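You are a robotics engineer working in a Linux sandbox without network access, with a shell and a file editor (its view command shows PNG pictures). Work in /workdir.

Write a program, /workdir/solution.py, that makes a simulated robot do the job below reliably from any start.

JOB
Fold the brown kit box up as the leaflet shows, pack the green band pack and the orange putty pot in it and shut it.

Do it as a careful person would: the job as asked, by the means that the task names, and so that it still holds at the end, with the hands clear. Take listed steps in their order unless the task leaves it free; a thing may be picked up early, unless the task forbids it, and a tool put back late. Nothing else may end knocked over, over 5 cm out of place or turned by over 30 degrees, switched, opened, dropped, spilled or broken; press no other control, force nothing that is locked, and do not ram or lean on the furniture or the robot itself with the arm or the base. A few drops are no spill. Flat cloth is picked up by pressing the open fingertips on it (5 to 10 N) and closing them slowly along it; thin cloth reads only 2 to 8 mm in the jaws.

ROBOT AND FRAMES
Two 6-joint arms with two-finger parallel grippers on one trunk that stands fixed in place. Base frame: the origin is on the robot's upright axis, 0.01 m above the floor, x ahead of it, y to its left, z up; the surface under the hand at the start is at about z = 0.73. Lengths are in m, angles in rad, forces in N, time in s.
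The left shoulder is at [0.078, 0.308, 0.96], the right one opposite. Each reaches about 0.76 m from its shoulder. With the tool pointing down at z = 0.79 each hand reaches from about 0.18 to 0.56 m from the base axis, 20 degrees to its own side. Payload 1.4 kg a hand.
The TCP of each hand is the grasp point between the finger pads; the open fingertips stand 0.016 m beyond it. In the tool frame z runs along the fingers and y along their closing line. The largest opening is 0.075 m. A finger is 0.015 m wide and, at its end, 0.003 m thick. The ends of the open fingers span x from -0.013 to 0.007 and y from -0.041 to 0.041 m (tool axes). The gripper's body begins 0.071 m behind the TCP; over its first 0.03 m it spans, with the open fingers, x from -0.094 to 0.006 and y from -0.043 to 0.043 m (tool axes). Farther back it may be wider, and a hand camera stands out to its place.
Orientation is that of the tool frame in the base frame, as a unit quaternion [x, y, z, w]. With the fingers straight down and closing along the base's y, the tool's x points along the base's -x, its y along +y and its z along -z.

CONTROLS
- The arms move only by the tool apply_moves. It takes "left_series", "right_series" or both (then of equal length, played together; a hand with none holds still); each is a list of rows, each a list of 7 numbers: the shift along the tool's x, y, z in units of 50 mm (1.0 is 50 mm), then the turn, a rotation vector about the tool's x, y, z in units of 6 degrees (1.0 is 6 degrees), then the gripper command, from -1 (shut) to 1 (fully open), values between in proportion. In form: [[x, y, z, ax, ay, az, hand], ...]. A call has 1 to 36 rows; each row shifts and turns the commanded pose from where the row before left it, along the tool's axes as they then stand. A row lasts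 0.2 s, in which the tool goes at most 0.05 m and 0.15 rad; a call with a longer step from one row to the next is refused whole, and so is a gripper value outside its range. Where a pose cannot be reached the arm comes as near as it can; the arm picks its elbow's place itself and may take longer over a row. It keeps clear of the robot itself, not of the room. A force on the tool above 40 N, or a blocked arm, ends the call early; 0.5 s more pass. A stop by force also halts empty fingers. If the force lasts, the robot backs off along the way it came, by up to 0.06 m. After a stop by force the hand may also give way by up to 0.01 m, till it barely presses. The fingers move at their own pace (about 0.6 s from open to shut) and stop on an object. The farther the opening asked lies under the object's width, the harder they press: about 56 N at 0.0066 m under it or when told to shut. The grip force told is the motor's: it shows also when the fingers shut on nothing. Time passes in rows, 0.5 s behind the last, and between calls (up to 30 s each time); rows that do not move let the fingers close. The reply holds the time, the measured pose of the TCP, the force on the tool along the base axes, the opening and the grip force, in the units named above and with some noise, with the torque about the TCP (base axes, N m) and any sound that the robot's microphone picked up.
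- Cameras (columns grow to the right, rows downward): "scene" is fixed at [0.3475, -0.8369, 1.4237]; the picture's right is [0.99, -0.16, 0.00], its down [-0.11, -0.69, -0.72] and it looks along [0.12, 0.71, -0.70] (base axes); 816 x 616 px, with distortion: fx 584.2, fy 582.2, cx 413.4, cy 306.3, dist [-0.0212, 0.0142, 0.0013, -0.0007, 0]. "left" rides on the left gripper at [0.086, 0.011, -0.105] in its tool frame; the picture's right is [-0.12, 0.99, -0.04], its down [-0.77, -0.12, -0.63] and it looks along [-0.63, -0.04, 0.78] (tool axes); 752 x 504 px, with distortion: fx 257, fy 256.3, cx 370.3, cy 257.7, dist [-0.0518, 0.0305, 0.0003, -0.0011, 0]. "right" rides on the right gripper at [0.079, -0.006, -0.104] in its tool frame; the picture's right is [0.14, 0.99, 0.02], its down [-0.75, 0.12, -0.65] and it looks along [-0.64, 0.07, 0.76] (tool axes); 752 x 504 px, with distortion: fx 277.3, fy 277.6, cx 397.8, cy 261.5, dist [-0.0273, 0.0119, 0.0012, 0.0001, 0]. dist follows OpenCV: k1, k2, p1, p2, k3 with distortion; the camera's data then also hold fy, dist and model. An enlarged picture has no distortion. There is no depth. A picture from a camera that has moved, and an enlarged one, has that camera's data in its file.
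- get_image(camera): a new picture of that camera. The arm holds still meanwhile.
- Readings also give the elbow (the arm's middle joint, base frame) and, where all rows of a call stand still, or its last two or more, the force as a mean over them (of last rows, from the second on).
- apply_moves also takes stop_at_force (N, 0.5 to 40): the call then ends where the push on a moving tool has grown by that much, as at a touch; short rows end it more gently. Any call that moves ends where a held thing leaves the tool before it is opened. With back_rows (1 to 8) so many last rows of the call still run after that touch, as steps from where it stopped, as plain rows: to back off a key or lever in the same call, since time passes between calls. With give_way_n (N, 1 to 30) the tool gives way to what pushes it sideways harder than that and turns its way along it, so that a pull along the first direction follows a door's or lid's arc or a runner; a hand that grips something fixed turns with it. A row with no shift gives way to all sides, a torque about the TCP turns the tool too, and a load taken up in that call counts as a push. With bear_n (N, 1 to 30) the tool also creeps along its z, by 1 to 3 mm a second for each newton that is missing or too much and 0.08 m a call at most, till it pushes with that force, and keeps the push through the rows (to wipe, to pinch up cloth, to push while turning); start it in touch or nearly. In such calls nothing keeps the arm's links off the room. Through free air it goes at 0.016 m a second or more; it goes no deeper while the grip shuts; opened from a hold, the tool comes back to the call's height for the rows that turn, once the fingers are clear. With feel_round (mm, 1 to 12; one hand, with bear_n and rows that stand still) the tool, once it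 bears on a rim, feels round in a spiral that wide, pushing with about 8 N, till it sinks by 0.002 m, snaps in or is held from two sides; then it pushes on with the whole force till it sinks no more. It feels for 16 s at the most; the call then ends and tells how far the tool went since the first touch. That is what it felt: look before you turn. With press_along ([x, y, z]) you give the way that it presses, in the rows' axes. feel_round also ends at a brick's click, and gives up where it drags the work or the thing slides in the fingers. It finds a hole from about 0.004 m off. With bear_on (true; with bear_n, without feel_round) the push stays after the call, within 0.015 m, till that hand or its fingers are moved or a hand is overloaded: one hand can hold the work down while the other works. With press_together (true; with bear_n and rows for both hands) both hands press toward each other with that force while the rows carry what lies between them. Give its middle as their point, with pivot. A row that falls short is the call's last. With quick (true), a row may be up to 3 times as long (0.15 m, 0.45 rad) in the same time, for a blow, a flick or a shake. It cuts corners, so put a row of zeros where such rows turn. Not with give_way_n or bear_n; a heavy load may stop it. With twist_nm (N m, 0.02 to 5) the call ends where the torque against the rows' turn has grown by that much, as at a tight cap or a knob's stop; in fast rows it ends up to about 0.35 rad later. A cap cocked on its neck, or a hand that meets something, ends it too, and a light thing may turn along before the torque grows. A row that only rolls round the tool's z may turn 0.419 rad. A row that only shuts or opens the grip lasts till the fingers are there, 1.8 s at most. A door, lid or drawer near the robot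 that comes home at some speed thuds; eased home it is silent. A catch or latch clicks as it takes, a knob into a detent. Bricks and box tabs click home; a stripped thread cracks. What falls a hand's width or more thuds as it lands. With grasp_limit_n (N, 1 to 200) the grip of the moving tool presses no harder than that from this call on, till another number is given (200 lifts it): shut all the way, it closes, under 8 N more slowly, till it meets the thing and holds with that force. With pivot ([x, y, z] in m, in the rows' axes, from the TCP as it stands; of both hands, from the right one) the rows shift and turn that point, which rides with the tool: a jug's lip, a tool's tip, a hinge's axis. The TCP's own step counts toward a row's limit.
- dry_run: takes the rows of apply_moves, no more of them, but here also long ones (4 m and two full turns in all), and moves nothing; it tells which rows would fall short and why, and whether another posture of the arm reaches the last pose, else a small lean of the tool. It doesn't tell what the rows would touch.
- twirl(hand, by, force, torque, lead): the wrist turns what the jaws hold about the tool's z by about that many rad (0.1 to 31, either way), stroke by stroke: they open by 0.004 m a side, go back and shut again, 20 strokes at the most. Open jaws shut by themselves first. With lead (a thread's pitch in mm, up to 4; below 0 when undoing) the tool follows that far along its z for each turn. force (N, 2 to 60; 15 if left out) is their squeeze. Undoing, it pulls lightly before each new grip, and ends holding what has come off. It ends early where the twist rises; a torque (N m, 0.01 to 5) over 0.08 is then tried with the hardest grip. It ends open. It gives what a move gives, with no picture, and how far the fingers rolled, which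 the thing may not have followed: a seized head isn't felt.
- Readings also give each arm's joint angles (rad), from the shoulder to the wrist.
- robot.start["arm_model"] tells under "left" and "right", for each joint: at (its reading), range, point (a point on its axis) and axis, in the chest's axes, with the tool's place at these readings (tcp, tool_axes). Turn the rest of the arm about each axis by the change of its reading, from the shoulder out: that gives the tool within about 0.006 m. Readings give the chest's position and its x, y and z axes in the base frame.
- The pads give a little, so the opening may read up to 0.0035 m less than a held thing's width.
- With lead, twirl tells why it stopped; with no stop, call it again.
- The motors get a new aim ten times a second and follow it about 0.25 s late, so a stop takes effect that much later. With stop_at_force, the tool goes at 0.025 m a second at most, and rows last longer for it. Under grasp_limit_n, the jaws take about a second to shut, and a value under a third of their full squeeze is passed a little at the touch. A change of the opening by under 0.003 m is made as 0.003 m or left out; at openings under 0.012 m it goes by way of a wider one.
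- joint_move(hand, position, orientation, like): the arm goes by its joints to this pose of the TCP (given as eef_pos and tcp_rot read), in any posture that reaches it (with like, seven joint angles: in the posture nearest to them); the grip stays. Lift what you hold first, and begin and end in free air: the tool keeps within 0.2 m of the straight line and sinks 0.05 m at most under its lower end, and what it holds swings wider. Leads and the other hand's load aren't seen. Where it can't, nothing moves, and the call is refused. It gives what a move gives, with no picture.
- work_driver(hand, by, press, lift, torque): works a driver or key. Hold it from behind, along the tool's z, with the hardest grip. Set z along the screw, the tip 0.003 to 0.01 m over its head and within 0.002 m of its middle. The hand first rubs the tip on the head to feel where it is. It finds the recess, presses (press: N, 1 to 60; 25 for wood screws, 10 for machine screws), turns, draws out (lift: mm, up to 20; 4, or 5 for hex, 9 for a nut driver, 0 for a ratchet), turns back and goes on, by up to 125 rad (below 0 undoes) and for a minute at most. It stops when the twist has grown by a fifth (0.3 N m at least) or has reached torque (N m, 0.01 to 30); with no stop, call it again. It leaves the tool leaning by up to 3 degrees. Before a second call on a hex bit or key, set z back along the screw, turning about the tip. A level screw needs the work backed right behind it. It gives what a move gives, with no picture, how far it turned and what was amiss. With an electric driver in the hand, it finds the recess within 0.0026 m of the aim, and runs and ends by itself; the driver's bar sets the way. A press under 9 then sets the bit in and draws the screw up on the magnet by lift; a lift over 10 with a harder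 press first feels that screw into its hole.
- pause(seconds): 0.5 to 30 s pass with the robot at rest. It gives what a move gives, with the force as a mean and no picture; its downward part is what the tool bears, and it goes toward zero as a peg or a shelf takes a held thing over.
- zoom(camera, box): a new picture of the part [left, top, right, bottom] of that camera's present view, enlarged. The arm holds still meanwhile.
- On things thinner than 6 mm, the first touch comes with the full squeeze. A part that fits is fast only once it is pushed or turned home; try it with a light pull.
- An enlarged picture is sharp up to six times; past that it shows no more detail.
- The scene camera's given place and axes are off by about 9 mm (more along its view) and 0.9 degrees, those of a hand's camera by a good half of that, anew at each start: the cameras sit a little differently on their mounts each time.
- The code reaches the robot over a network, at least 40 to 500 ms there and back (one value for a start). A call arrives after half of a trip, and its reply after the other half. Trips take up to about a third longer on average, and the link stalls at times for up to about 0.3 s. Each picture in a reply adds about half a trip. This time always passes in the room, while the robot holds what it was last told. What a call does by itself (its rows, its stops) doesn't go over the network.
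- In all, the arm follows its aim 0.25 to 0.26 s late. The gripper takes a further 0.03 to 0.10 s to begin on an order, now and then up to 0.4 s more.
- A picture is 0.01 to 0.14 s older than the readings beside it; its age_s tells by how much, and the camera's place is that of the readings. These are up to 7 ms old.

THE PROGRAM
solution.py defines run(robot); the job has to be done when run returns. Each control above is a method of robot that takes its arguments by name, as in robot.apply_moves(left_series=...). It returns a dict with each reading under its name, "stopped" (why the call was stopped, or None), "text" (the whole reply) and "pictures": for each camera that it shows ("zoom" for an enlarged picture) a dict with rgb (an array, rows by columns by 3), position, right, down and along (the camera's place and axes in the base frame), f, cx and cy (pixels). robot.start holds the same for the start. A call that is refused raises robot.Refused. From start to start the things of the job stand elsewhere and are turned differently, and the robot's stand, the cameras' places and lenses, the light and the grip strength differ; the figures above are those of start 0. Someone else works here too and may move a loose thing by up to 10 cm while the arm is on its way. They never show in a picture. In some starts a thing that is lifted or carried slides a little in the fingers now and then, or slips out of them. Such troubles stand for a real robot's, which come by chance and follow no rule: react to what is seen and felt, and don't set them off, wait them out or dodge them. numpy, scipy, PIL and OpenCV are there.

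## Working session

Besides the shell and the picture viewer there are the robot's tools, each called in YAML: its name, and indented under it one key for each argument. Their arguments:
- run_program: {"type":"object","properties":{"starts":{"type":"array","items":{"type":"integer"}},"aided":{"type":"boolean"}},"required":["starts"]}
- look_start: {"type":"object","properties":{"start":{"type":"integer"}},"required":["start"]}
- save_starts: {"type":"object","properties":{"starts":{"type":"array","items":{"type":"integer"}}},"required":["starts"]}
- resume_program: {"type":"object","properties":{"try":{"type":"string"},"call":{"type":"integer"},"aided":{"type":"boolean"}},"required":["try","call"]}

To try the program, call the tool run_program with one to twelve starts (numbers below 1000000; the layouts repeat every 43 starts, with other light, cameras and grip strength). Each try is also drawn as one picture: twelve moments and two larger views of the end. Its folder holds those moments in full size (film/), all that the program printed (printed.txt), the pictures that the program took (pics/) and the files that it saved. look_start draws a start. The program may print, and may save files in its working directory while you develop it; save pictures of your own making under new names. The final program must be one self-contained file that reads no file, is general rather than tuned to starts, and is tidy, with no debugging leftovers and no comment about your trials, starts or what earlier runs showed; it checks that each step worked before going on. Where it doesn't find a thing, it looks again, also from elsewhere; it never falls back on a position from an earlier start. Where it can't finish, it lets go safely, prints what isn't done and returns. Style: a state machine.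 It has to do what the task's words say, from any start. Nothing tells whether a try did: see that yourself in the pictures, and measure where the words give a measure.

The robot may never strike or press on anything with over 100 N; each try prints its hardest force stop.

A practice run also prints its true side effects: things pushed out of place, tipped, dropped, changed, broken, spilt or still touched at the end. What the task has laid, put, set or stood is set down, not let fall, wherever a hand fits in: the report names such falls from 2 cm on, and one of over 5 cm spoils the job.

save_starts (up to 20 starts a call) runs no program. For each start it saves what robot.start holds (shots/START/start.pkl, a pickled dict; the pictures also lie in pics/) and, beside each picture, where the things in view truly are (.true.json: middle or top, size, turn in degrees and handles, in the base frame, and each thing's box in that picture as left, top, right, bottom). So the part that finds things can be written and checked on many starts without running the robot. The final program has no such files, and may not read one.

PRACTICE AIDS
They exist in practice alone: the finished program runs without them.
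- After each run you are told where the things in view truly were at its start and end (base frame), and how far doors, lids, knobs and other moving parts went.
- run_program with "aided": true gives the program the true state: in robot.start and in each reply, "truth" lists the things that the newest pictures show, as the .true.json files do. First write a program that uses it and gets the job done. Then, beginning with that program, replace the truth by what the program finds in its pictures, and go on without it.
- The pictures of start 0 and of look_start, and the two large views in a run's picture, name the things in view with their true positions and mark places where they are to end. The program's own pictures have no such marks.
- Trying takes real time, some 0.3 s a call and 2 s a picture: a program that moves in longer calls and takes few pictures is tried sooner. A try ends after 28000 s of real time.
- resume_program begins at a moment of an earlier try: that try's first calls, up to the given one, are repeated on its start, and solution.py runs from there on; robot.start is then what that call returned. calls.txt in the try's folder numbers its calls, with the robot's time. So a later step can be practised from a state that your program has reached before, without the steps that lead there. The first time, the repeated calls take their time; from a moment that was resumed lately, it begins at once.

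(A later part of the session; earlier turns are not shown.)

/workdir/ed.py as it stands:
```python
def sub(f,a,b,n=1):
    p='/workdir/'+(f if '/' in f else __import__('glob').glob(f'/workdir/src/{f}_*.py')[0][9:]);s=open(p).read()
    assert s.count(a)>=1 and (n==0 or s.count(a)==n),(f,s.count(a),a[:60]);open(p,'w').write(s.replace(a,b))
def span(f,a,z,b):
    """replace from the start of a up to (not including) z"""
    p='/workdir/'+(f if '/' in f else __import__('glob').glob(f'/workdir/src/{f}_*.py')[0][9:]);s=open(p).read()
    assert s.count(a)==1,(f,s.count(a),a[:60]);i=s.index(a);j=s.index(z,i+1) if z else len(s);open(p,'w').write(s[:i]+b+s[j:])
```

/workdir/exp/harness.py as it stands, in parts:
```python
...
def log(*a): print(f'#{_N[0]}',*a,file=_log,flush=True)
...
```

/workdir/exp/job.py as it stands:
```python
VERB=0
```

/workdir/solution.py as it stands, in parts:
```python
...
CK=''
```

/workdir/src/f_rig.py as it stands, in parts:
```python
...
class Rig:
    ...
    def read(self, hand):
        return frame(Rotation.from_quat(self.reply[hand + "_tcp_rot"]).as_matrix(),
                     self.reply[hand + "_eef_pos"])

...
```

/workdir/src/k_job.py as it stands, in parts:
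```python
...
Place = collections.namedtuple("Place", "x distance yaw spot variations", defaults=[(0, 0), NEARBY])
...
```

```bash
cd /workdir && sed -n 1,200p fake.py | grep -n -i -E "log|chdir" | head; for s in 4 8; do grep -E "rehearsed|planned|stand" tmp/fake$s/log.txt 2>/dev/null | sed -E 's/ +/ /g; s/ x \[[^]]*\]//' | cut -c1-170 | grep -E "Tuck|stand|Poke|near at|far at" | head -34; done
```

```text
7:    os.makedirs(f'/workdir/tmp/fake{s}',exist_ok=True);os.chdir(f'/workdir/tmp/fake{s}')
25:                    if (lambda q,st:st<-.004 or (q<G['JOINT_LOW']-.02).any() or (q>G['JOINT_HIGH']+.02).any())(*G['solve_joints'](h,G['frame'](Ro.from_quat(s.r[h+'_tcp_rot']).as_matrix(),s.r[h+'_eef_pos']))): G['log']('FAKE SHORT',h,G['solve_joints'](h,G['frame'](Ro.from_quat(s.r[h+'_tcp_rot']).as_matrix(),s.r[h+'_eef_pos'])))
37:    G,r=load(s);t=time.time();G['run'](r);G['_log'].close()
38:    L=open('log.txt').read().split('\n')
#19 rehearsed -7.9 111 Prise right far at60 f-1 p-19 g75 Hold left [-47. 65.] lean [-0. 29.] ['2:-3 q[ 20. 79. -56. 75. -18. -88.]', '3:-8 q[ 20. 77. -59. 80. -18. -88.]'
#19 stand [ 432. -201. 18.] 11.4 2
#19 planned Prise right near at47 f-1 p-11 g57 Hold left [33. 47.] lean [-1. 29.]
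#30 stand [ 432. -201. 18.] 11.4 2
#30 planned Push right near at29 f-1 p-14 g47 Hold left [33. 47.] lean [-1. 29.]
#42 stand [ 385. -183. 5.] 10.7 0
#49 planned Prise right far at-16 f1 p16 g40 Hold left [-34. 19.] lean [-12. 12.]
#61 stand [ 385. -183. 5.] 9.8 0
#61 planned Push right far at-1 f1 p16 g42 Hold left [-26. 63.] lean [-7. 21.]
#78 stand [ 385. -183. 5.] 9.0 0
#78 planned Tuck right far at0 f1 p-4 t10 l-9 g40 Hold left [-26. 63.] lean [-7. 21.]
#92 stand [ 385. -183. 5.] 17.1 0
#92 planned Tuck right near at0 f-1 p0 t-0 l-9 g40 Hold left [ -5. 160.] lean [ 3. -1.]
#111 rehearsed -7.9 85 Tuck left far at0 f-1 p-19 t-20 l-8 g40 Hold right [ -73. -145.] lean [1. 4.] ['2:-2 q[ -37. 61. -24. 51. -22. -114.]', '3:-8 q[ -40. 62. -25. 45. 
#111 stand [ 385. -183. 5.] -7.9 0
#111 rehearsed -6.7 78 Tuck left far at0 f-1 p-19 t-20 l-4 g40 Hold right [ -50. -200.] lean [-2. 0.] ['2:-2 q[ -37. 61. -23. 48. -20. -113.]', '3:-7 q[ -40. 63. -26. 44.
#111 stand [ 395. -182. 5.] -6.7 0
#111 stand [ 395. -182. -5.] 0.1 0
#111 rehearsed -0.1 44 Tuck right far at0 f-1 p30 t-9 l-8 g40 Hold left [-39. 122.] lean [-15. 22.] [] ['0:-0 p4-near front ear']
#111 stand [ 395. -182. 15.] -0.1 0
#111 rehearsed -4.0 83 Tuck left far at0 f-1 p-19 t-20 l-2 g58 Hold right [ 16. -177.] lean [-0. 1.] ['0:1 p9-5', '2:1 q[ -36. 62. -26. 49. -19. -112.]', '3:-4 q[ -39. 65
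#111 stand [ 420. -180. 5.] -4.0 0
#111 rehearsed -10.2 106 Tuck left far at0 f-1 p-18 t-20 l-9 g44 Hold right [ -17. -200.] lean [ 1. -3.] ['2:-4 q[ -38. 59. -20. 50. -23. -115.]', '3:-10 q[ -42. 60. -20.
#111 stand [ 370. -184. 5.] -10.2 0
#111 rehearsed -12.2 144 Tuck left far at0 f-1 p-25 t-20 l-5 g40 Hold right [ -43. -161.] lean [ 3. -1.] ['1:1 q[ -34. 62. -24. 46. -26. -112.]', '2:-8 q[ -38. 63. -25. 4
#111 stand [ 395. -210. 6.] -12.2 0
#111 rehearsed -10.3 170 Tuck left far at0 f-1 p1 t-20 l-3 g40 Hold right [ 76. -180.] lean [1. 2.] ['0:-10 p8-5', '1:1 p8-5', '2:-4 q[ -40. 62. -32. 63. -1. -115.]', '3:
#111 stand [ 395. -149. 5.] -10.3 0
#111 rehearsed -0.5 53 Tuck left far at0 f-1 p-25 t-7 l-2 g75 Hold right [ -37. -110.] lean [1. 1.] ['3:-0 q[ -41. 60. -18. 36. -22. -112.]', '5:2 q[ -32. 70. -53. 69. -2
#111 stand [ 370. -184. -13.] -0.5 0
#119 planned Tuck left far at0 f-1 p-23 t-14 l-2 g75 Hold right [ -22. -200.] lean [ 0. -1.]
#136 stand [ 395. -182. -5.] 14.1 0
#136 planned Tuck left near at0 f1 p4 t30 l-9 g40 Hold right [ -22. -200.] lean [ 0. -1.]
#149 stand [ 395. -182. -5.] 14.8 0
#20 stand [ 272. -176. -14.] 4.4 0
#20 planned Prise right far at-3 f1 p18 g44 Hold left [-39. 54.] lean [-2. 21.]
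#31 stand [ 272. -176. -14.] 9.9 0
#31 planned Push right far at2 f1 p24 g54 Hold left [ 3. 49.] lean [ 1. 26.]
#48 stand [ 364. -183. 12.] 5.7 2
#56 planned Prise right near at-52 f-1 p-25 g75 Hold left [ 7. -36.] lean [-12. 24.]
#68 stand [ 364. -183. 12.] 6.9 2
#68 planned Push right near at-47 f-1 p-25 g70 Hold left [ 35. -10.] lean [-4. 30.]
#85 stand [ 364. -183. 12.] 15.4 2
#85 planned Tuck right far at0 f1 p2 t0 l-9 g40 Hold left [ 23. 137.] lean [1. 3.]
#104 stand [ 364. -183. 12.] 14.5 2
#104 planned Tuck right near at0 f-1 p-1 t-0 l-9 g40 Hold left [ 7. 170.] lean [-1. -2.]
#123 rehearsed -1.0 36 Tuck right far at0 f-1 p29 t-1 l-9 g40 Hold left [-53. 147.] lean [-13. 14.] [] ['0:-1 p2-near front ear']
#123 stand [ 364. -183. 12.] -1.0 2
#123 rehearsed -12.4 147 Tuck left far at0 f-1 p-11 t-20 l-9 g40 Hold right [ -3. -200.] lean [ 2. -2.] ['0:-1 p8-5', '1:1 q[ -37. 55. -17. 54. -16. -114.]', '2:-7 q[ -41
#123 stand [ 360. -183. 7.] -12.4 2
#123 stand [ 356. -182. 0.] 0.9 2
#123 stand [ 368. -186. 17.] 1.1 2
#123 rehearsed -17.4 285 Tuck left far at0 f-1 p-12 t-20 l-6 g40 Hold right [ -13. -200.] lean [-4. 0.] ['0:-3 p9-5', '1:-5 q[ -37. 51. -9. 48. -15. -118.]', '2:-13 q[ -4
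#123 stand [ 362. -183. 10.] -17.4 2
#123 rehearsed -10.0 110 Tuck left far at0 f-1 p-11 t-20 l-9 g40 Hold right [ -1. -200.] lean [ 0. -1.] ['0:-1 p8-5', '2:-4 q[ -41. 58. -22. 56. -16. -117.]', '3:-10 q[ -
#123 stand [ 359. -182. 6.] -10.0 1
#123 rehearsed -10.2 134 Tuck right far at0 f-1 p16 t-0 l-8 g40 Hold left [-21. -56.] lean [-17. 41.] [] ['0:-10 p8-near']
#123 stand [ 367. -220. 8.] -10.2 1
#123 rehearsed -11.5 177 Tuck left far at0 f-1 p7 t-20 l-7 g40 Hold right [ 9. -200.] lean [ 1. -2.] ['0:-10 p8-5', '1:2 q[ -40. 56. -24. 66. 2. -114.]', '2:-4 q[ -44. 60
#123 stand [ 358. -152. 4.] -11.5 2
#123 stand [ 346. -175. -7.] 6.2 1
#131 planned Tuck left far at0 f-1 p-10 t-16 l-2 g49 Hold right [ 76. -200.] lean [-0. -0.]
#148 rehearsed -2.2 71 Tuck right near at0 f1 p-1 t5 l-9 g40 Hold left [ 76. 113.] lean [19. 14.] ['4:2 p8-P', '5:3 p8-P'] ['0:0 p4-7']
#148 stand [ 361. -182. 7.] -2.2 2
#148 stand [ 356. -181. -0.] 1.2 2
#148 stand [ 369. -189. 19.] 3.1 1
#154 planned Tuck right near at0 f1 p-9 t20 l-9 g52 Hold left [ 76. 158.] lean [18. 9.]
#173 stand [ 369. -189. 19.] 11.8 1
```

```bash
cd /workdir && PYTHONPATH=. python3 -c "
from ed import *
sub('k','WALL_PLACE = Place(395, 250, 5, (0, 200))','WALL_PLACE = Place(395, 245, -6, (0, 200))')
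" && ./mk exp/job.py && (timeout 570 python3 fake.py 4 8 10 14 2>&1 | tail -50 | cut -c1-200); for s in 4 8 10 14; do grep -E "planned|stand" tmp/fake$s/log.txt | sed -E 's/ +/ /g' | awk '/stand/{n++; r=$(NF-1); if(r>b||n==1)b=r} /planned/{printf "%s-%s-%s:%d(%d) ",$3,substr($4,1,1),$5,b,n; n=0} END{print ""}'; done
```

```text
4 cpu81 t936 n369 short0 shifts4 11 11 11 10 9 17 -8 -1 8 9 13 4 2 7 9 9 3 6 7 7 14 3 5 4 -0 -1 2
8 cpu110 t963 n386 short0 shifts6 4 10 6 7 16 12 2 4 14 1 -16 -13 -9 3 3 8 9 -15 -12 -20 2 5 12 9 11 5 12 10 5 5 2
10 cpu73 t974 n381 short0 shifts5 11 10 5 6 14 12 2 14 13 5 1 5 9 10 5 7 8 10 13 3 8 7 1 1 2 2
14 cpu85 t941 n375 short0 shifts5 9 9 10 4 16 20 0 10 13 6 -6 -11 3 5 8 8 3 6 10 10 16 3 11 16 7 7 1
Prise-r-near:11(1) Push-r-near:11(1) Prise-r-far:10(1) Push-r-far:9(1) Tuck-r-far:9(1) Tuck-r-near:17(1) Tuck-r-far:8(3) Tuck-l-near:9(1) Prise-l-inner:13(1) Push-l-inner:4(1) Clasp-l-inner:1(1) Roll-l-inner:1(0) Prise-r-far:9(1) Push-r-far:9(1) Prise-r-near:3(1) Push-r-near:5(1) Prise-r-flap:7(1) Push-r-flap:7(1) Prise-r-lid:14(1) Poke-r-lid:3(1) Take-r-orang:4(1) Put-r-39,-2:4(0) Take-r-green:0(1) Put-r-38,-7:0(0) Poke-r-lid:2(1) Poke-l-lid:2(0) 
Prise-r-far:4(1) Push-r-far:9(1) Prise-r-near:5(1) Push-r-near:6(1) Tuck-r-far:15(1) Tuck-r-near:11(1) Tuck-l-far:1(1) Tuck-l-near:3(1) Prise-l-inner:14(1) Push-l-inner:1(1) Clasp-l-inner:3(4) Roll-l-inner:3(0) Prise-r-far:8(1) Push-r-far:8(1) Prise-r-near:1(4) Push-r-near:4(1) Prise-r-flap:12(1) Push-r-flap:8(1) Prise-r-lid:11(1) Poke-r-lid:4(1) Take-r-orang:12(1) Put-r--37,-4:12(0) Take-r-green:5(1) Put-r-32,-6:5(0) Poke-r-lid:1(1) Poke-l-lid:1(0) 
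Prise-r-far:11(1) Push-r-far:10(1) Prise-r-near:5(1) Push-r-near:6(1) Tuck-r-far:14(1) Tuck-r-near:11(1) Tuck-l-far:2(1) Tuck-l-near:14(1) Prise-l-inner:13(1) Push-l-inner:5(1) Clasp-l-inner:1(1) Roll-l-inner:1(0) Prise-r-far:9(1) Push-r-far:10(1) Prise-r-near:4(1) Push-r-near:6(1) Prise-r-flap:8(1) Push-r-flap:9(1) Prise-r-lid:12(1) Poke-r-lid:3(1) Take-r-orang:8(1) Put-r-41,-5:8(0) Take-r-green:1(1) Put-r--27,-7:1(0) Nudge-r-v-18:1(0) Take-r-green:1(1) Put-r--29,-7:1(0) Poke-r-lid:1(1) Poke-l-lid:1(0) 
Prise-r-far:9(1) Push-l-far:9(1) Prise-r-near:9(1) Push-r-near:3(1) Tuck-r-far:15(1) Tuck-r-near:19(1) Tuck-l-far:0(1) Tuck-l-near:10(1) Prise-l-inner:13(1) Push-l-inner:6(1) Clasp-l-inner:2(3) Roll-l-inner:2(0) Prise-r-far:8(1) Push-r-far:8(1) Prise-r-near:3(1) Push-r-near:5(1) Prise-r-flap:10(1) Push-r-flap:10(1) Prise-r-lid:15(1) Poke-r-lid:3(1) Take-r-orang:11(1) Put-r--41,-2:11(0) Take-r-green:7(1) Put-r-31,6:7(0) Poke-r-lid:1(1) Poke-l-lid:1(0) 
```

run_program:
  starts: [2,4,6,8,9,10,13]
  aided: true

```text
start 2: the program ran to its end; ended at 1666 s after 777 calls; force stops 1, the hardest at 40 N; side effects: none; picture: runs/083_start2/film.png
truly, at the start (base frame, m): brown kit box middle [0.436, -0.22, 0.733], turned -158.0 degrees; green band pack middle [0.61, 0.029, 0.751], turned -65.0 degrees; brown kit box inside top [0.436, -0.222, 0.735], turned -158.0 degrees; orange putty pot middle [0.621, -0.087, 0.754], turned -177.0 degrees; brown kit box right side middle [0.326, -0.264, 0.733], turned to 0.0 degrees (shut 90.0, open 0.0); blue lead middle [0.455, 0.391, 0.745]; brown kit box right back ear middle [0.366, -0.364, 0.734], turned to 0.3 degrees (shut 90.0, open 0.0); red lead middle [0.457, 0.36, 0.745]; brown kit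 box back wall middle [0.476, -0.321, 0.734], turned to 0.3 degrees (shut 90.0, open 0.0); black lead middle [0.459, 0.328, 0.745]; blue plug middle [0.227, 0.376, 0.749], turned 93.0 degrees; brown kit box right front ear middle [0.286, -0.164, 0.733], turned to 0.3 degrees (shut 90.0, open 0.0); yellow lead middle [0.461, 0.298, 0.745]; brown kit box front wall middle [0.396, -0.12, 0.733], turned to 0.1 degrees (shut 90.0, open 0.0); red plug middle [0.229, 0.345, 0.749], turned -85.0 degrees; black plug middle [0.231, 0.314, 0.749], turned 93.0 degrees
truly, at the end (base frame, m): brown kit box middle [0.397, -0.026, 0.733], turned -159.0 degrees; green band pack middle [0.366, -0.036, 0.744], turned -87.0 degrees; brown kit box inside top [0.397, -0.028, 0.735], turned -159.0 degrees; orange putty pot middle [0.43, -0.014, 0.747], turned 168.0 degrees; blue plug middle [0.227, 0.376, 0.749], turned 93.0 degrees; red plug middle [0.229, 0.345, 0.749], turned -85.0 degrees; black plug middle [0.231, 0.314, 0.749], turned 93.0 degrees; blue shorts middle [0.434, -0.628, 0.764], its own corners (two of the hem, then the upper outer ends) [[0.383, -0.623, 0.733], [0.397, -0.743, 0.733], [0.506, -0.749, 0.737], [0.522, -0.598, 0.735]], the middle of its top edge [0.457, -0.706, 0.733], 19% lying open; brown kit box right lid wing middle [0.377, -0.215, 0.816], turned to 95.3 degrees (shut 90.0, open 0.0); brown kit box lid flap middle [0.476, -0.236, 0.879], turned to 65.0 degrees (shut 90.0, open 0.0); blue lead middle [0.455, 0.391, 0.745]; red lead middle [0.457, 0.36, 0.745]; black lead middle [0.459, 0.328, 0.745]; yellow lead middle [0.461, 0.298, 0.745]; suction unit middle [0.339, 0.171, 0.79], turned -176.0 degrees; brown kit box lid middle [0.461, -0.198,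 0.801], turned to 39.7 degrees (shut 90.0, open 0.0)
truly, parts that move: brown kit box right side turns from 90 (shut) to 0 (open) degrees: 0 at the start, 0 to 151.4 on the way, 91.3 at the end; brown kit box right back ear turns from 90 (shut) to 0 (open) degrees: 0.3 at the start, -46.8 to 0.3 on the way, -24 at the end; brown kit box back wall turns from 90 (shut) to 0 (open) degrees: 0.3 at the start, -3 to 87.8 on the way, 9.8 at the end; brown kit box right front ear turns from 90 (shut) to 0 (open) degrees: 0.3 at the start, -46.9 to 137.5 on the way, 89.6 at the end; brown kit box front wall turns from 90 (shut) to 0 (open) degrees: 0.1 at the start, -2.1 to 91.7 on the way, 89.6 at the end; brown kit box wall top turns from 90 (shut) to 0 (open) degrees: 0 at the start, -0.2 to 82.6 on the way, 80.1 at the end; brown kit box right lid wing turns from 90 (shut) to 0 (open) degrees: 0 at the start, 0 to 164.2 on the way, 95.3 at the end; brown kit box lid turns from 90 (shut) to 0 (open) degrees: 0.9 at the start, 0 to 101.5 on the way, 39.7 at the end
Not done: shutting the lid, and all that follows it (the box does not look as expected).

start 4: the program ran to its end; ended at 1804 s after 790 calls; force stops 0; side effects: none; picture: runs/083_start4/film.png
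truly, at the start (base frame, m): brown kit box middle [0.43, -0.198, 0.734], turned -163.0 degrees; green band pack middle [0.607, 0.01, 0.751], turned -83.0 degrees; brown kit box inside top [0.43, -0.2, 0.735], turned -163.0 degrees; orange putty pot middle [0.64, -0.081, 0.754], turned -60.0 degrees; blue plug middle [0.235, 0.346, 0.749], turned 92.0 degrees; brown kit box right side middle [0.317, -0.234, 0.734], turned to 0.0 degrees (shut 90.0, open 0.0); red plug middle [0.237, 0.315, 0.749], turned -86.0 degrees; brown kit box right front ear middle [0.285, -0.131, 0.734], turned to -0.0 degrees (shut 90.0, open 0.0); black plug middle [0.238, 0.284, 0.749], turned 92.0 degrees; brown kit box right back ear middle [0.35, -0.336, 0.734], turned to 0.0 degrees (shut 90.0, open 0.0); brown kit box front wall middle [0.397, -0.095, 0.734], turned to -0.0 degrees (shut 90.0, open 0.0); yellow plug middle [0.24, 0.253, 0.749], turned 92.0 degrees; brown kit box wall top middle [0.388, -0.067, 0.734], turned to -0.0 degrees (shut 90.0, open 0.0); brown kit box back wall middle [0.462, -0.302, 0.734], turned to -0.0 degrees (shut 90.0, open 0.0); blue lead middle [0.463, 0.359, 0.745]; green plug middle [0.242, 0.222, 0.749], turned 93.0 degrees
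truly, at the end (base frame, m): brown kit box middle [0.373, -0.008, 0.734], turned 179.0 degrees; green band pack middle [0.338, -0.018, 0.744], turned -83.0 degrees; brown kit box inside top [0.373, -0.01, 0.735], turned 179.0 degrees; orange putty pot middle [0.402, -0.006, 0.747], turned -116.0 degrees; brown kit box lid flap middle [0.371, -0.237, 0.87], turned to 69.8 degrees (shut 90.0, open 0.0); blue shorts middle [0.436, -0.661, 0.765], its own corners (two of the hem, then the upper outer ends) [[0.384, -0.655, 0.734], [0.397, -0.774, 0.734], [0.506, -0.781, 0.737], [0.523, -0.63, 0.735]], the middle of its top edge [0.458, -0.738, 0.734], 19% lying open; brown kit box right lid wing middle [0.286, -0.181, 0.811], turned to 95.3 degrees (shut 90.0, open 0.0); blue lead middle [0.463, 0.359, 0.745]; brown kit box lid middle [0.371, -0.195, 0.795], turned to 41.8 degrees (shut 90.0, open 0.0); red lead middle [0.465, 0.328, 0.745]; brown kit box left lid wing middle [0.456, -0.183, 0.811], turned to 96.3 degrees (shut 90.0, open 0.0); suction unit middle [0.345, 0.14, 0.791], turned -177.0 degrees; electrotherapy board middle [0.47, 0.237, 0.737], turned -177.0 degrees
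truly, parts that move: brown kit box right side turns from 90 (shut) to 0 (open) degrees: 0 at the start, 0 to 152.4 on the way, 90.7 at the end; brown kit box right front ear turns from 90 (shut) to 0 (open) degrees: -0 at the start, -50.2 to 142.5 on the way, 89.6 at the end; brown kit box right back ear turns from 90 (shut) to 0 (open) degrees: 0 at the start, -50.2 to 158.3 on the way, 91.6 at the end; brown kit box front wall turns from 90 (shut) to 0 (open) degrees: -0 at the start, -1 to 97.1 on the way, 89.6 at the end; brown kit box wall top turns from 90 (shut) to 0 (open) degrees: -0 at the start, -0.2 to 80.6 on the way, 76.8 at the end; brown kit box back wall turns from 90 (shut) to 0 (open) degrees: -0 at the start, -0.8 to 81.9 on the way, 5.1 at the end; brown kit box inner wall turns from 90 (shut) to 0 (open) degrees: -0 at the start, -0 to 121.9 on the way, 102.2 at the end; brown kit box left side turns from 90 (shut) to 0 (open) degrees: 0 at the start, 0 to 147.1 on the way, 88.6 at the end
Not done: shutting the lid, and all that follows it (the box does not look as expected).

start 6: the program ran to its end; ended at 1972 s after 900 calls; force stops 1, the hardest at 42 N; side effects: none; picture: runs/083_start6/film.png
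truly, at the start (base frame, m): brown kit box middle [0.45, -0.13, 0.744], turned 175.0 degrees; green band pack middle [0.682, 0.009, 0.761], turned 100.0 degrees; brown kit box inside top [0.45, -0.132, 0.745], turned 175.0 degrees; orange putty pot middle [0.656, -0.105, 0.764], turned -60.0 degrees; suction unit middle [0.395, 0.186, 0.801], turned -178.0 degrees; brown kit box right back ear middle [0.324, -0.228, 0.744], turned to 0.0 degrees (shut 90.0, open 0.0); brown kit box right lid wing middle [0.326, -0.335, 0.744], turned to 0.0 degrees (shut 90.0, open 0.0); brown kit box right side middle [0.332, -0.121, 0.744], turned to 0.0 degrees (shut 90.0, open 0.0); brown kit box right front ear middle [0.341, -0.013, 0.744], turned to -0.0 degrees (shut 90.0, open 0.0); brown kit box back wall middle [0.442, -0.238, 0.744], turned to -0.0 degrees (shut 90.0, open 0.0); green plug middle [0.293, 0.27, 0.759], turned 92.0 degrees; brown kit box lid middle [0.434, -0.34, 0.744], turned to 0.0 degrees (shut 90.0, open 0.0); brown kit box inner wall middle [0.463, 0.037, 0.744], turned to -0.0 degrees (shut 90.0, open 0.0); brown kit box wall top middle [0.461, 0.008, 0.744], turned to -0.0 degrees (shut 90.0, open 0.0); yellow plug middle [0.291, 0.301, 0.759], turned 91.0 degrees; brown kit box front wall middle [0.459, -0.022, 0.744], turned to -0.0 degrees (shut 90.0, open 0.0)
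truly, at the end (base frame, m): brown kit box middle [0.409, -0.063, 0.744], turned -169.0 degrees; green band pack middle [0.381, -0.065, 0.754], turned -79.0 degrees; brown kit box inside top [0.409, -0.065, 0.745], turned -169.0 degrees; orange putty pot middle [0.444, -0.053, 0.757], turned -80.0 degrees; blue plug middle [0.287, 0.394, 0.759], turned 91.0 degrees; red plug middle [0.289, 0.363, 0.759], turned -86.0 degrees; black plug middle [0.29, 0.332, 0.759], turned 92.0 degrees; brown kit box lid flap middle [0.441, -0.239, 0.928], turned to 64.0 degrees (shut 90.0, open 0.0); brown kit box right lid wing middle [0.351, -0.218, 0.854], turned to 96.4 degrees (shut 90.0, open 0.0); blue shorts middle [0.473, -0.616, 0.775], its own corners (two of the hem, then the upper outer ends) [[0.422, -0.61, 0.743], [0.434, -0.728, 0.744], [0.543, -0.737, 0.747], [0.562, -0.586, 0.745]], the middle of its top edge [0.495, -0.694, 0.744], 19% lying open; brown kit box lid middle [0.438, -0.22, 0.842], turned to 31.0 degrees (shut 90.0, open 0.0); blue lead middle [0.516, 0.404, 0.755]; red lead middle [0.517, 0.372, 0.755]; suction unit middle [0.395, 0.186, 0.801], turned -178.0 degrees; black lead middle [0.519, 0.341, 0.755]; electrotherapy board middle [0.521, 0.282, 0.747], turned -178.0 degrees
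truly, parts that move: brown kit box right back ear turns from 90 (shut) to 0 (open) degrees: 0 at the start, -22.9 to 165.1 on the way, 98.4 at the end; brown kit box right lid wing turns from 90 (shut) to 0 (open) degrees: 0 at the start, 0 to 164.8 on the way, 96.4 at the end; brown kit box right side turns from 90 (shut) to 0 (open) degrees: 0 at the start, 0 to 146.3 on the way, 89.5 at the end; brown kit box right front ear turns from 90 (shut) to 0 (open) degrees: -0 at the start, -27.9 to 137.2 on the way, 89.6 at the end; brown kit box back wall turns from 90 (shut) to 0 (open) degrees: -0 at the start, -1.4 to 91.2 on the way, 34.9 at the end; brown kit box lid turns from 90 (shut) to 0 (open) degrees: 0 at the start, -0.4 to 76.7 on the way, 31 at the end; brown kit box inner wall turns from 90 (shut) to 0 (open) degrees: -0 at the start, -0 to 122.9 on the way, 102.1 at the end; brown kit box wall top turns from 90 (shut) to 0 (open) degrees: -0 at the start, -0.2 to 80.2 on the way, 76.9 at the end

start 8: the program ran to its end; ended at 1171 s after 494 calls; force stops 0; side effects: none; picture: runs/083_start8/film.png
truly, at the start (base frame, m): brown kit box middle [0.279, -0.178, 0.744], turned 166.0 degrees; green band pack middle [0.519, -0.016, 0.761], turned 83.0 degrees; brown kit box inside top [0.279, -0.18, 0.745], turned 166.0 degrees; orange putty pot middle [0.52, -0.129, 0.764], turned -70.0 degrees; blue plug middle [0.22, 0.37, 0.759], turned 82.0 degrees; red plug middle [0.216, 0.339, 0.759], turned -95.0 degrees; black plug middle [0.213, 0.309, 0.759], turned 83.0 degrees; yellow plug middle [0.209, 0.278, 0.759], turned 82.0 degrees; blue lead middle [0.447, 0.344, 0.755]; red lead middle [0.443, 0.313, 0.755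]; green plug middle [0.206, 0.247, 0.759], turned 83.0 degrees; black lead middle [0.44, 0.282, 0.755]; yellow lead middle [0.437, 0.252, 0.755]; brown kit box back wall middle [0.253, -0.283, 0.744], turned to -0.0 degrees (shut 90.0, open 0.0); suction unit middle [0.294, 0.148, 0.801], turned 173.0 degrees; green lead middle [0.433, 0.221, 0.755]
truly, at the end (base frame, m): brown kit box middle [0.348, -0.173, 0.744], turned 175.0 degrees; green band pack middle [0.521, -0.015, 0.761], turned 84.0 degrees; brown kit box inside top [0.348, -0.175, 0.746], turned 175.0 degrees; orange putty pot middle [0.524, -0.128, 0.764], turned -68.0 degrees; blue plug middle [0.22, 0.37, 0.759], turned 82.0 degrees; brown kit box lid flap middle [0.322, -0.482, 0.744], turned to 0.0 degrees (shut 90.0, open 0.0); brown kit box right lid wing middle [0.223, -0.378, 0.744], turned to 0.0 degrees (shut 90.0, open 0.0); brown kit box lid middle [0.331, -0.384, 0.744], turned to -0.0 degrees (shut 90.0, open 0.0); blue shorts middle [0.245, -0.656, 0.775], its own corners (two of the hem, then the upper outer ends) [[0.195, -0.642, 0.744], [0.188, -0.761, 0.744], [0.294, -0.786, 0.747], [0.337, -0.641, 0.746]], the middle of its top edge [0.254, -0.736, 0.744], 19% lying open; brown kit box left lid wing middle [0.437, -0.396, 0.744], turned to 0.1 degrees (shut 90.0, open 0.0); blue lead middle [0.447, 0.344, 0.755]; brown kit box right back ear middle [0.275, -0.245, 0.775], turned to 90.1 degrees (shut 90.0, open 0.0); brown kit box back wall middle [0.339, -0.281, 0.744], turned to 0.0 degrees (shut 90.0, open 0.0); brown kit box left back ear middle [0.414, -0.253, 0.778], turned to 97.7 degrees (shut 90.0, open 0.0); suction unit middle [0.294, 0.148, 0.801], turned 173.0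 degrees; electrotherapy board middle [0.433, 0.223, 0.747], turned 173.0 degrees
truly, parts that move: brown kit box back wall turns from 90 (shut) to 0 (open) degrees: -0 at the start, -0.8 to 1.5 on the way, 0 at the end; brown kit box left back ear turns from 90 (shut) to 0 (open) degrees: 0 at the start, -28 to 164.5 on the way, 97.7 at the end; brown kit box lid turns from 90 (shut) to 0 (open) degrees: 0 at the start, -0.1 to 0.9 on the way, -0 at the end; brown kit box left side turns from 90 (shut) to 0 (open) degrees: 0 at the start, 0 to 146.9 on the way, 71.1 at the end; brown kit box left lid wing turns from 90 (shut) to 0 (open) degrees: 0 at the start, 0 to 0.2 on the way, 0.1 at the end; brown kit box right side turns from 90 (shut) to 0 (open) degrees: 0 at the start, 0 to 146.1 on the way, 79.7 at the end; brown kit box front wall turns from 90 (shut) to 0 (open) degrees: -0 at the start, -0 to 1 on the way, 0.6 at the end; brown kit box wall top turns from 90 (shut) to 0 (open) degrees: -0 at the start, -0.7 to 0.3 on the way, -0.5 at the end
Not done: rolling the front wall over till its tabs click, and all that follows it (the front wall does not lift).

start 9: the program ran to its end; ended at 1862 s after 844 calls; force stops 0; side effects: none; picture: runs/083_start9/film.png
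truly, at the start (base frame, m): brown kit box middle [0.403, -0.193, 0.746], turned -178.0 degrees; green band pack middle [0.657, 0.011, 0.764], turned -90.0 degrees; brown kit box inside top [0.403, -0.195, 0.748], turned -178.0 degrees; orange putty pot middle [0.635, -0.112, 0.767], turned -140.0 degrees; blue plug middle [0.31, 0.4, 0.762], turned 86.0 degrees; red plug middle [0.308, 0.369, 0.762], turned -92.0 degrees; black plug middle [0.307, 0.338, 0.762], turned 86.0 degrees; yellow plug middle [0.305, 0.307, 0.762], turned 86.0 degrees; brown kit box right side middle [0.284, -0.197, 0.746], turned to 0.0 degrees (shut 90.0, open 0.0); brown kit box right back ear middle [0.288, -0.304, 0.746], turned to -0.0 degrees (shut 90.0, open 0.0); green plug middle [0.303, 0.276, 0.762], turned 86.0 degrees; brown kit box back wall middle [0.406, -0.302, 0.746], turned to 0.0 degrees (shut 90.0, open 0.0); brown kit box right front ear middle [0.282, -0.089, 0.746], turned to 0.0 degrees (shut 90.0, open 0.0); brown kit box front wall middle [0.4, -0.085, 0.746], turned to 0.0 degrees (shut 90.0, open 0.0); brown kit box right lid wing middle [0.301, -0.411, 0.747], turned to -0.0 degrees (shut 90.0, open 0.0); brown kit box wall top middle [0.399, -0.055, 0.746], turned to 0.0 degrees (shut 90.0, open 0.0)
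truly, at the end (base frame, m): brown kit box middle [0.387, 0.031, 0.746], turned 171.0 degrees; green band pack middle [0.356, 0.033, 0.757], turned 88.0 degrees; brown kit box inside top [0.386, 0.029, 0.748], turned 171.0 degrees; orange putty pot middle [0.418, 0.021, 0.76], turned 143.0 degrees; blue shorts middle [0.407, -0.624, 0.777], its own corners (two of the hem, then the upper outer ends) [[0.359, -0.6, 0.746], [0.343, -0.732, 0.746], [0.446, -0.76, 0.749], [0.501, -0.623, 0.748]], the middle of its top edge [0.407, -0.705, 0.746], 19% lying open; blue lead middle [0.538, 0.387, 0.758]; suction unit middle [0.397, 0.183, 0.803], turned 177.0 degrees; red lead middle [0.537, 0.356, 0.758]; black lead middle [0.535, 0.324, 0.758]; yellow lead middle [0.534, 0.294, 0.758]; green lead middle [0.531, 0.263, 0.758]; electrotherapy board middle [0.532, 0.265, 0.75], turned 177.0 degrees; brown kit box lid middle [0.371, -0.066, 0.863], turned to 50.8 degrees (shut 90.0, open 0.0); brown kit box right front ear middle [0.337, 0.118, 0.773], turned to 89.6 degrees (shut 90.0, open 0.0)
truly, parts that move: brown kit box right side turns from 90 (shut) to 0 (open) degrees: 0 at the start, 0 to 148.8 on the way, 89.5 at the end; brown kit box right back ear turns from 90 (shut) to 0 (open) degrees: -0 at the start, -36.4 to 150.1 on the way, 87.9 at the end; brown kit box back wall turns from 90 (shut) to 0 (open) degrees: 0 at the start, -11.1 to 91.2 on the way, 63.9 at the end; brown kit box right front ear turns from 90 (shut) to 0 (open) degrees: 0 at the start, -36.4 to 131.8 on the way, 89.6 at the end; brown kit box front wall turns from 90 (shut) to 0 (open) degrees: 0 at the start, 0 to 91.9 on the way, 89.6 at the end; brown kit box right lid wing turns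 from 90 (shut) to 0 (open) degrees: -0 at the start, -0 to 169.9 on the way, 99 at the end; brown kit box wall top turns from 90 (shut) to 0 (open) degrees: 0 at the start, -0.2 to 81.1 on the way, 78.2 at the end; brown kit box lid turns from 90 (shut) to 0 (open) degrees: 0.5 at the start, -4.9 to 85.4 on the way, 50.8 at the end
Not done: shutting the lid, and all that follows it (the box does not look as expected).

start 10: the program ran to its end; ended at 2504 s after 1085 calls; force stops 0; side effects: none; picture: runs/083_start10/film.png
truly, at the start (base frame, m): brown kit box middle [0.431, -0.194, 0.745], turned 175.0 degrees; green band pack middle [0.686, -0.003, 0.762], turned -87.0 degrees; brown kit box inside top [0.431, -0.195, 0.746], turned 175.0 degrees; orange putty pot middle [0.675, -0.12, 0.765], turned -61.0 degrees; blue plug middle [0.317, 0.375, 0.76], turned 91.0 degrees; red plug middle [0.318, 0.344, 0.76], turned -87.0 degrees; black plug middle [0.319, 0.313, 0.76], turned 91.0 degrees; yellow plug middle [0.32, 0.282, 0.76], turned 91.0 degrees; green plug middle [0.321, 0.252, 0.76], turned 92.0 degrees; brown kit box right side middle [0.313, -0.182, 0.745], turned to 0.0 degrees (shut 90.0, open 0.0); brown kit box right back ear middle [0.303, -0.29, 0.745], turned to 0.0 degrees (shut 90.0, open 0.0); brown kit box back wall middle [0.421, -0.301, 0.745], turned to -0.0 degrees (shut 90.0, open 0.0); brown kit box right front ear middle [0.324, -0.075, 0.745], turned to -0.0 degrees (shut 90.0, open 0.0); brown kit box right lid wing middle [0.304, -0.397, 0.745], turned to 0.0 degrees (shut 90.0, open 0.0); brown kit box front wall middle [0.441, -0.086, 0.745], turned to -0.0 degrees (shut 90.0, open 0.0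); brown kit box lid middle [0.411, -0.404, 0.745], turned to 0.0 degrees (shut 90.0, open 0.0)
truly, at the end (base frame, m): brown kit box middle [0.391, 0.003, 0.745], turned -164.0 degrees; green band pack middle [0.351, 0.001, 0.755], turned 108.0 degrees; brown kit box inside top [0.391, 0.001, 0.746], turned -164.0 degrees; orange putty pot middle [0.419, 0.005, 0.758], turned -71.0 degrees; blue plug middle [0.317, 0.375, 0.76], turned 90.0 degrees; red plug middle [0.318, 0.344, 0.76], turned -87.0 degrees; blue shorts middle [0.492, -0.636, 0.776], its own corners (two of the hem, then the upper outer ends) [[0.441, -0.629, 0.744], [0.451, -0.748, 0.744], [0.56, -0.758, 0.748], [0.581, -0.608, 0.746]], the middle of its top edge [0.513, -0.714, 0.744], 19% lying open; brown kit box right lid wing middle [0.344, -0.142, 0.846], turned to 97.0 degrees (shut 90.0, open 0.0); brown kit box lid flap middle [0.429, -0.133, 0.924], turned to 72.5 degrees (shut 90.0, open 0.0); blue lead middle [0.545, 0.383, 0.756]; red lead middle [0.547, 0.352, 0.756]; brown kit box lid middle [0.43, -0.138, 0.838], turned to 58.5 degrees (shut 90.0, open 0.0); suction unit middle [0.422, 0.167, 0.802], turned -178.0 degrees; electrotherapy board middle [0.549, 0.261, 0.748], turned -178.0 degrees
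truly, parts that move: brown kit box right side turns from 90 (shut) to 0 (open) degrees: 0 at the start, 0 to 153.4 on the way, 90.3 at the end; brown kit box right back ear turns from 90 (shut) to 0 (open) degrees: 0 at the start, -53.1 to 172 on the way, 127.1 at the end; brown kit box back wall turns from 90 (shut) to 0 (open) degrees: -0 at the start, -3.9 to 91 on the way, 16.6 at the end; brown kit box right front ear turns from 90 (shut) to 0 (open) degrees: -0 at the start, -53.1 to 119.4 on the way, 89.6 at the end; brown kit box right lid wing turns from 90 (shut) to 0 (open) degrees: 0 at the start, 0 to 166.7 on the way, 97 at the end; brown kit box front wall turns from 90 (shut) to 0 (open) degrees: -0 at the start, -1.8 to 92.7 on the way, 89.6 at the end; brown kit box lid turns from 90 (shut) to 0 (open) degrees: 0 at the start, -0.3 to 102.7 on the way, 58.5 at the end; brown kit box wall top turns from 90 (shut) to 0 (open) degrees: -0 at the start, -0.2 to 82.5 on the way, 78.5 at the end
Not done: shutting the lid, and all that follows it (the box does not look as expected).

start 13: the program ran to its end; ended at 1616 s after 768 calls; force stops 1, the hardest at 42 N; side effects: none; picture: runs/083_start13/film.png
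truly, at the start (base frame, m): brown kit box middle [0.397, -0.136, 0.74], turned 145.0 degrees; green band pack middle [0.637, 0.04, 0.758], turned -50.0 degrees; brown kit box inside top [0.396, -0.137, 0.742], turned 145.0 degrees; orange putty pot middle [0.635, -0.067, 0.761], turned -7.0 degrees; brown kit box back wall middle [0.335, -0.225, 0.74], turned to -0.0 degrees (shut 90.0, open 0.0); blue plug middle [0.256, 0.432, 0.756], turned 90.0 degrees; red plug middle [0.256, 0.401, 0.756], turned -88.0 degrees; brown kit box right back ear middle [0.239, -0.157, 0.74], turned to 0.0 degrees (shut 90.0, open 0.0); black plug middle [0.257, 0.37, 0.756], turned 90.0 degrees; brown kit box right side middle [0.299, -0.069, 0.74], turned to 0.0 degrees (shut 90.0, open 0.0); yellow plug middle [0.257, 0.339, 0.756], turned 90.0 degrees; brown kit box left back ear middle [0.433, -0.291, 0.74], turned to 0.0 degrees (shut 90.0, open 0.0); brown kit box lid middle [0.277, -0.31, 0.74], turned to -0.0 degrees (shut 90.0, open 0.0); brown kit box left side middle [0.494, -0.203, 0.74], turned to -0.0 degrees (shut 90.0, open 0.0); green plug middle [0.258, 0.308, 0.756], turned 91.0 degrees; brown kit box right lid wing middle [0.186, -0.251, 0.74], turned to 0.0 degrees (shut 90.0, open 0.0)
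truly, at the end (base frame, m): brown kit box middle [0.41, 0.072, 0.74], turned 176.0 degrees; green band pack middle [0.38, 0.076, 0.751], turned -112.0 degrees; brown kit box inside top [0.41, 0.071, 0.742], turned 176.0 degrees; orange putty pot middle [0.449, 0.065, 0.754], turned -53.0 degrees; blue plug middle [0.256, 0.432, 0.756], turned -88.0 degrees; red plug middle [0.256, 0.401, 0.756], turned -89.0 degrees; black plug middle [0.257, 0.37, 0.756], turned -88.0 degrees; blue shorts middle [0.415, -0.582, 0.772], its own corners (two of the hem, then the upper outer ends) [[0.364, -0.574, 0.74], [0.372, -0.694, 0.74], [0.481, -0.705, 0.744], [0.504, -0.555, 0.742]], the middle of its top edge [0.434, -0.66, 0.74], 19% lying open; blue lead middle [0.484, 0.436, 0.752]; suction unit middle [0.358, 0.222, 0.797], turned -179.0 degrees; red lead middle [0.485, 0.405, 0.752]; black lead middle [0.486, 0.373, 0.752]; brown kit box lid flap middle [0.395, -0.166, 0.875], turned to 67.8 degrees (shut 90.0, open 0.0); electrotherapy board middle [0.486, 0.314, 0.744], turned -179.0 degrees; brown kit box right front ear middle [0.353, 0.155, 0.767], turned to 89.6 degrees (shut 90.0, open 0.0); brown kit box wall top middle [0.415, 0.151, 0.794], turned to 82.1 degrees (shut 90.0, open 0.0)
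truly, parts that move: brown kit box back wall turns from 90 (shut) to 0 (open) degrees: -0 at the start, -1.4 to 91.3 on the way, 11 at the end; brown kit box right back ear turns from 90 (shut) to 0 (open) degrees: 0 at the start, -31.5 to 161.2 on the way, 93.7 at the end; brown kit box right side turns from 90 (shut) to 0 (open) degrees: 0 at the start, 0 to 149.1 on the way, 90 at the end; brown kit box left back ear turns from 90 (shut) to 0 (open) degrees: 0 at the start, -31 to 165.9 on the way, 95.9 at the end; brown kit box lid turns from 90 (shut) to 0 (open) degrees: -0 at the start, -0.4 to 66.5 on the way, 31.7 at the end; brown kit box left side turns from 90 (shut) to 0 (open) degrees: -0 at the start, -0 to 147.6 on the way, 88.8 at the end; brown kit box right lid wing turns from 90 (shut) to 0 (open) degrees: 0 at the start, 0 to 171 on the way, 99.5 at the end; brown kit box front wall turns from 90 (shut) to 0 (open) degrees: -0 at the start, -0 to 91.9 on the way, 89.5 at the end
Not done: shutting the lid, and all that follows it (the box does not look as expected).
```

```bash
cd /workdir && cat > S <<'E'
#!/usr/bin/env python3
"""one summary per start of a run"""
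import sys,glob,re
for d in sorted(glob.glob(f'/workdir/runs/{sys.argv[1]}_*'),key=lambda s:int(s.split('start')[1])):
    L=open(d+'/log.txt').read().split('\n');st=None;out=[];n=0
    for l in L:
        m=re.match(r'#(\d+) CK (\w+)',l)
        if m and m[2]!=st: out.append(f'{m[2]}@{m[1]}');st=m[2]
        if 'TROUBLE' in l: out.append('['+l.replace('TROUBLE ','').replace('the ','')[:45]+']')
        if 'Error' in l: out.append(l[:90])
    print(d.split('start')[1],' '.join(out),open(d+'/printed.txt').read().strip()[:150])
E
chmod +x S; ./S 083
```

```text
2 sides@20 ears@151 front@259 wings@371 back@543 pack@607 shut@685 [#722 a move was cut short] [#734 box does not look as expected] [#741 box does not look as expected] [#748 box does not look as expected] [#755 box does not look as expected] [#762 box does not look as expected] [#769 box does not look as expected] [#776 box does not look as expected] Not done: shutting the lid, and all that follows it (the box does not look as expected).
4 sides@20 ears@145 front@300 wings@436 back@565 pack@628 [#646 box does not look as expected] shut@709 [#724 box does not look as expected] [#735 box does not look as expected] [#744 box does not look as expected] [#753 box does not look as expected] [#762 box does not look as expected] [#771 box does not look as expected] [#780 box does not look as expected] [#789 box does not look as expected] Not done: shutting the lid, and all that follows it (the box does not look as expected).
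6 sides@20 ears@216 front@321 wings@426 back@621 pack@683 [#756 right hand's way is barred] [#822 green band pack has slipped out of jaws] shut@855 [#865 a move was cut short] [#876 box does not look as expected] [#883 box does not look as expected] [#890 box does not look as expected] None@899 
8 sides@21 ears@247 [#349 left arm finds no free way] front@386 Not done: rolling the front wall over till its tabs click, and all that follows it (the front wall does not lift).
9 sides@21 uncover@89 sides@111 uncover@111 sides@133 ears@219 front@334 wings@453 back@624 pack@681 shut@761 [#801 box does not look as expected] [#808 box does not look as expected] [#815 box does not look as expected] [#822 box does not look as expected] [#829 box does not look as expected] [#836 box does not look as expected] [#843 box does not look as expected] Not done: shutting the lid, and all that follows it (the box does not look as expected).
10 sides@21 ears@200 [#296 left hand's way is barred] front@367 wings@497 [#541 box does not look as expected] [#579 box does not look as expected] back@749 pack@812 [#852 green band pack is no longer where it wa] [#876 green band pack is no longer where it wa] [#902 green band pack is no longer where it wa] shut@991 [#1033 hands have no room for next step] [#1043 box does not look as expected] [#1052 box does not look as expected] [#1061 box does not look as expected] [#1070 box does not look as expected] [#1077 box does not look as expected] [#1084 box does not look as expected] Not done: shutting the lid, and all that follows it (the box does not look as expected).
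13 sides@20 ears@159 [#189 a move was cut short] front@288 wings@390 back@582 pack@643 shut@694 [#712 a move was cut short] [#723 box does not look as expected] [#737 box does not look as expected] [#746 box does not look as expected] [#753 box does not look as expected] [#760 box does not look as expected] [#767 box does not look as expected] Not done: shutting the lid, and all that follows it (the box does not look as expected).
```

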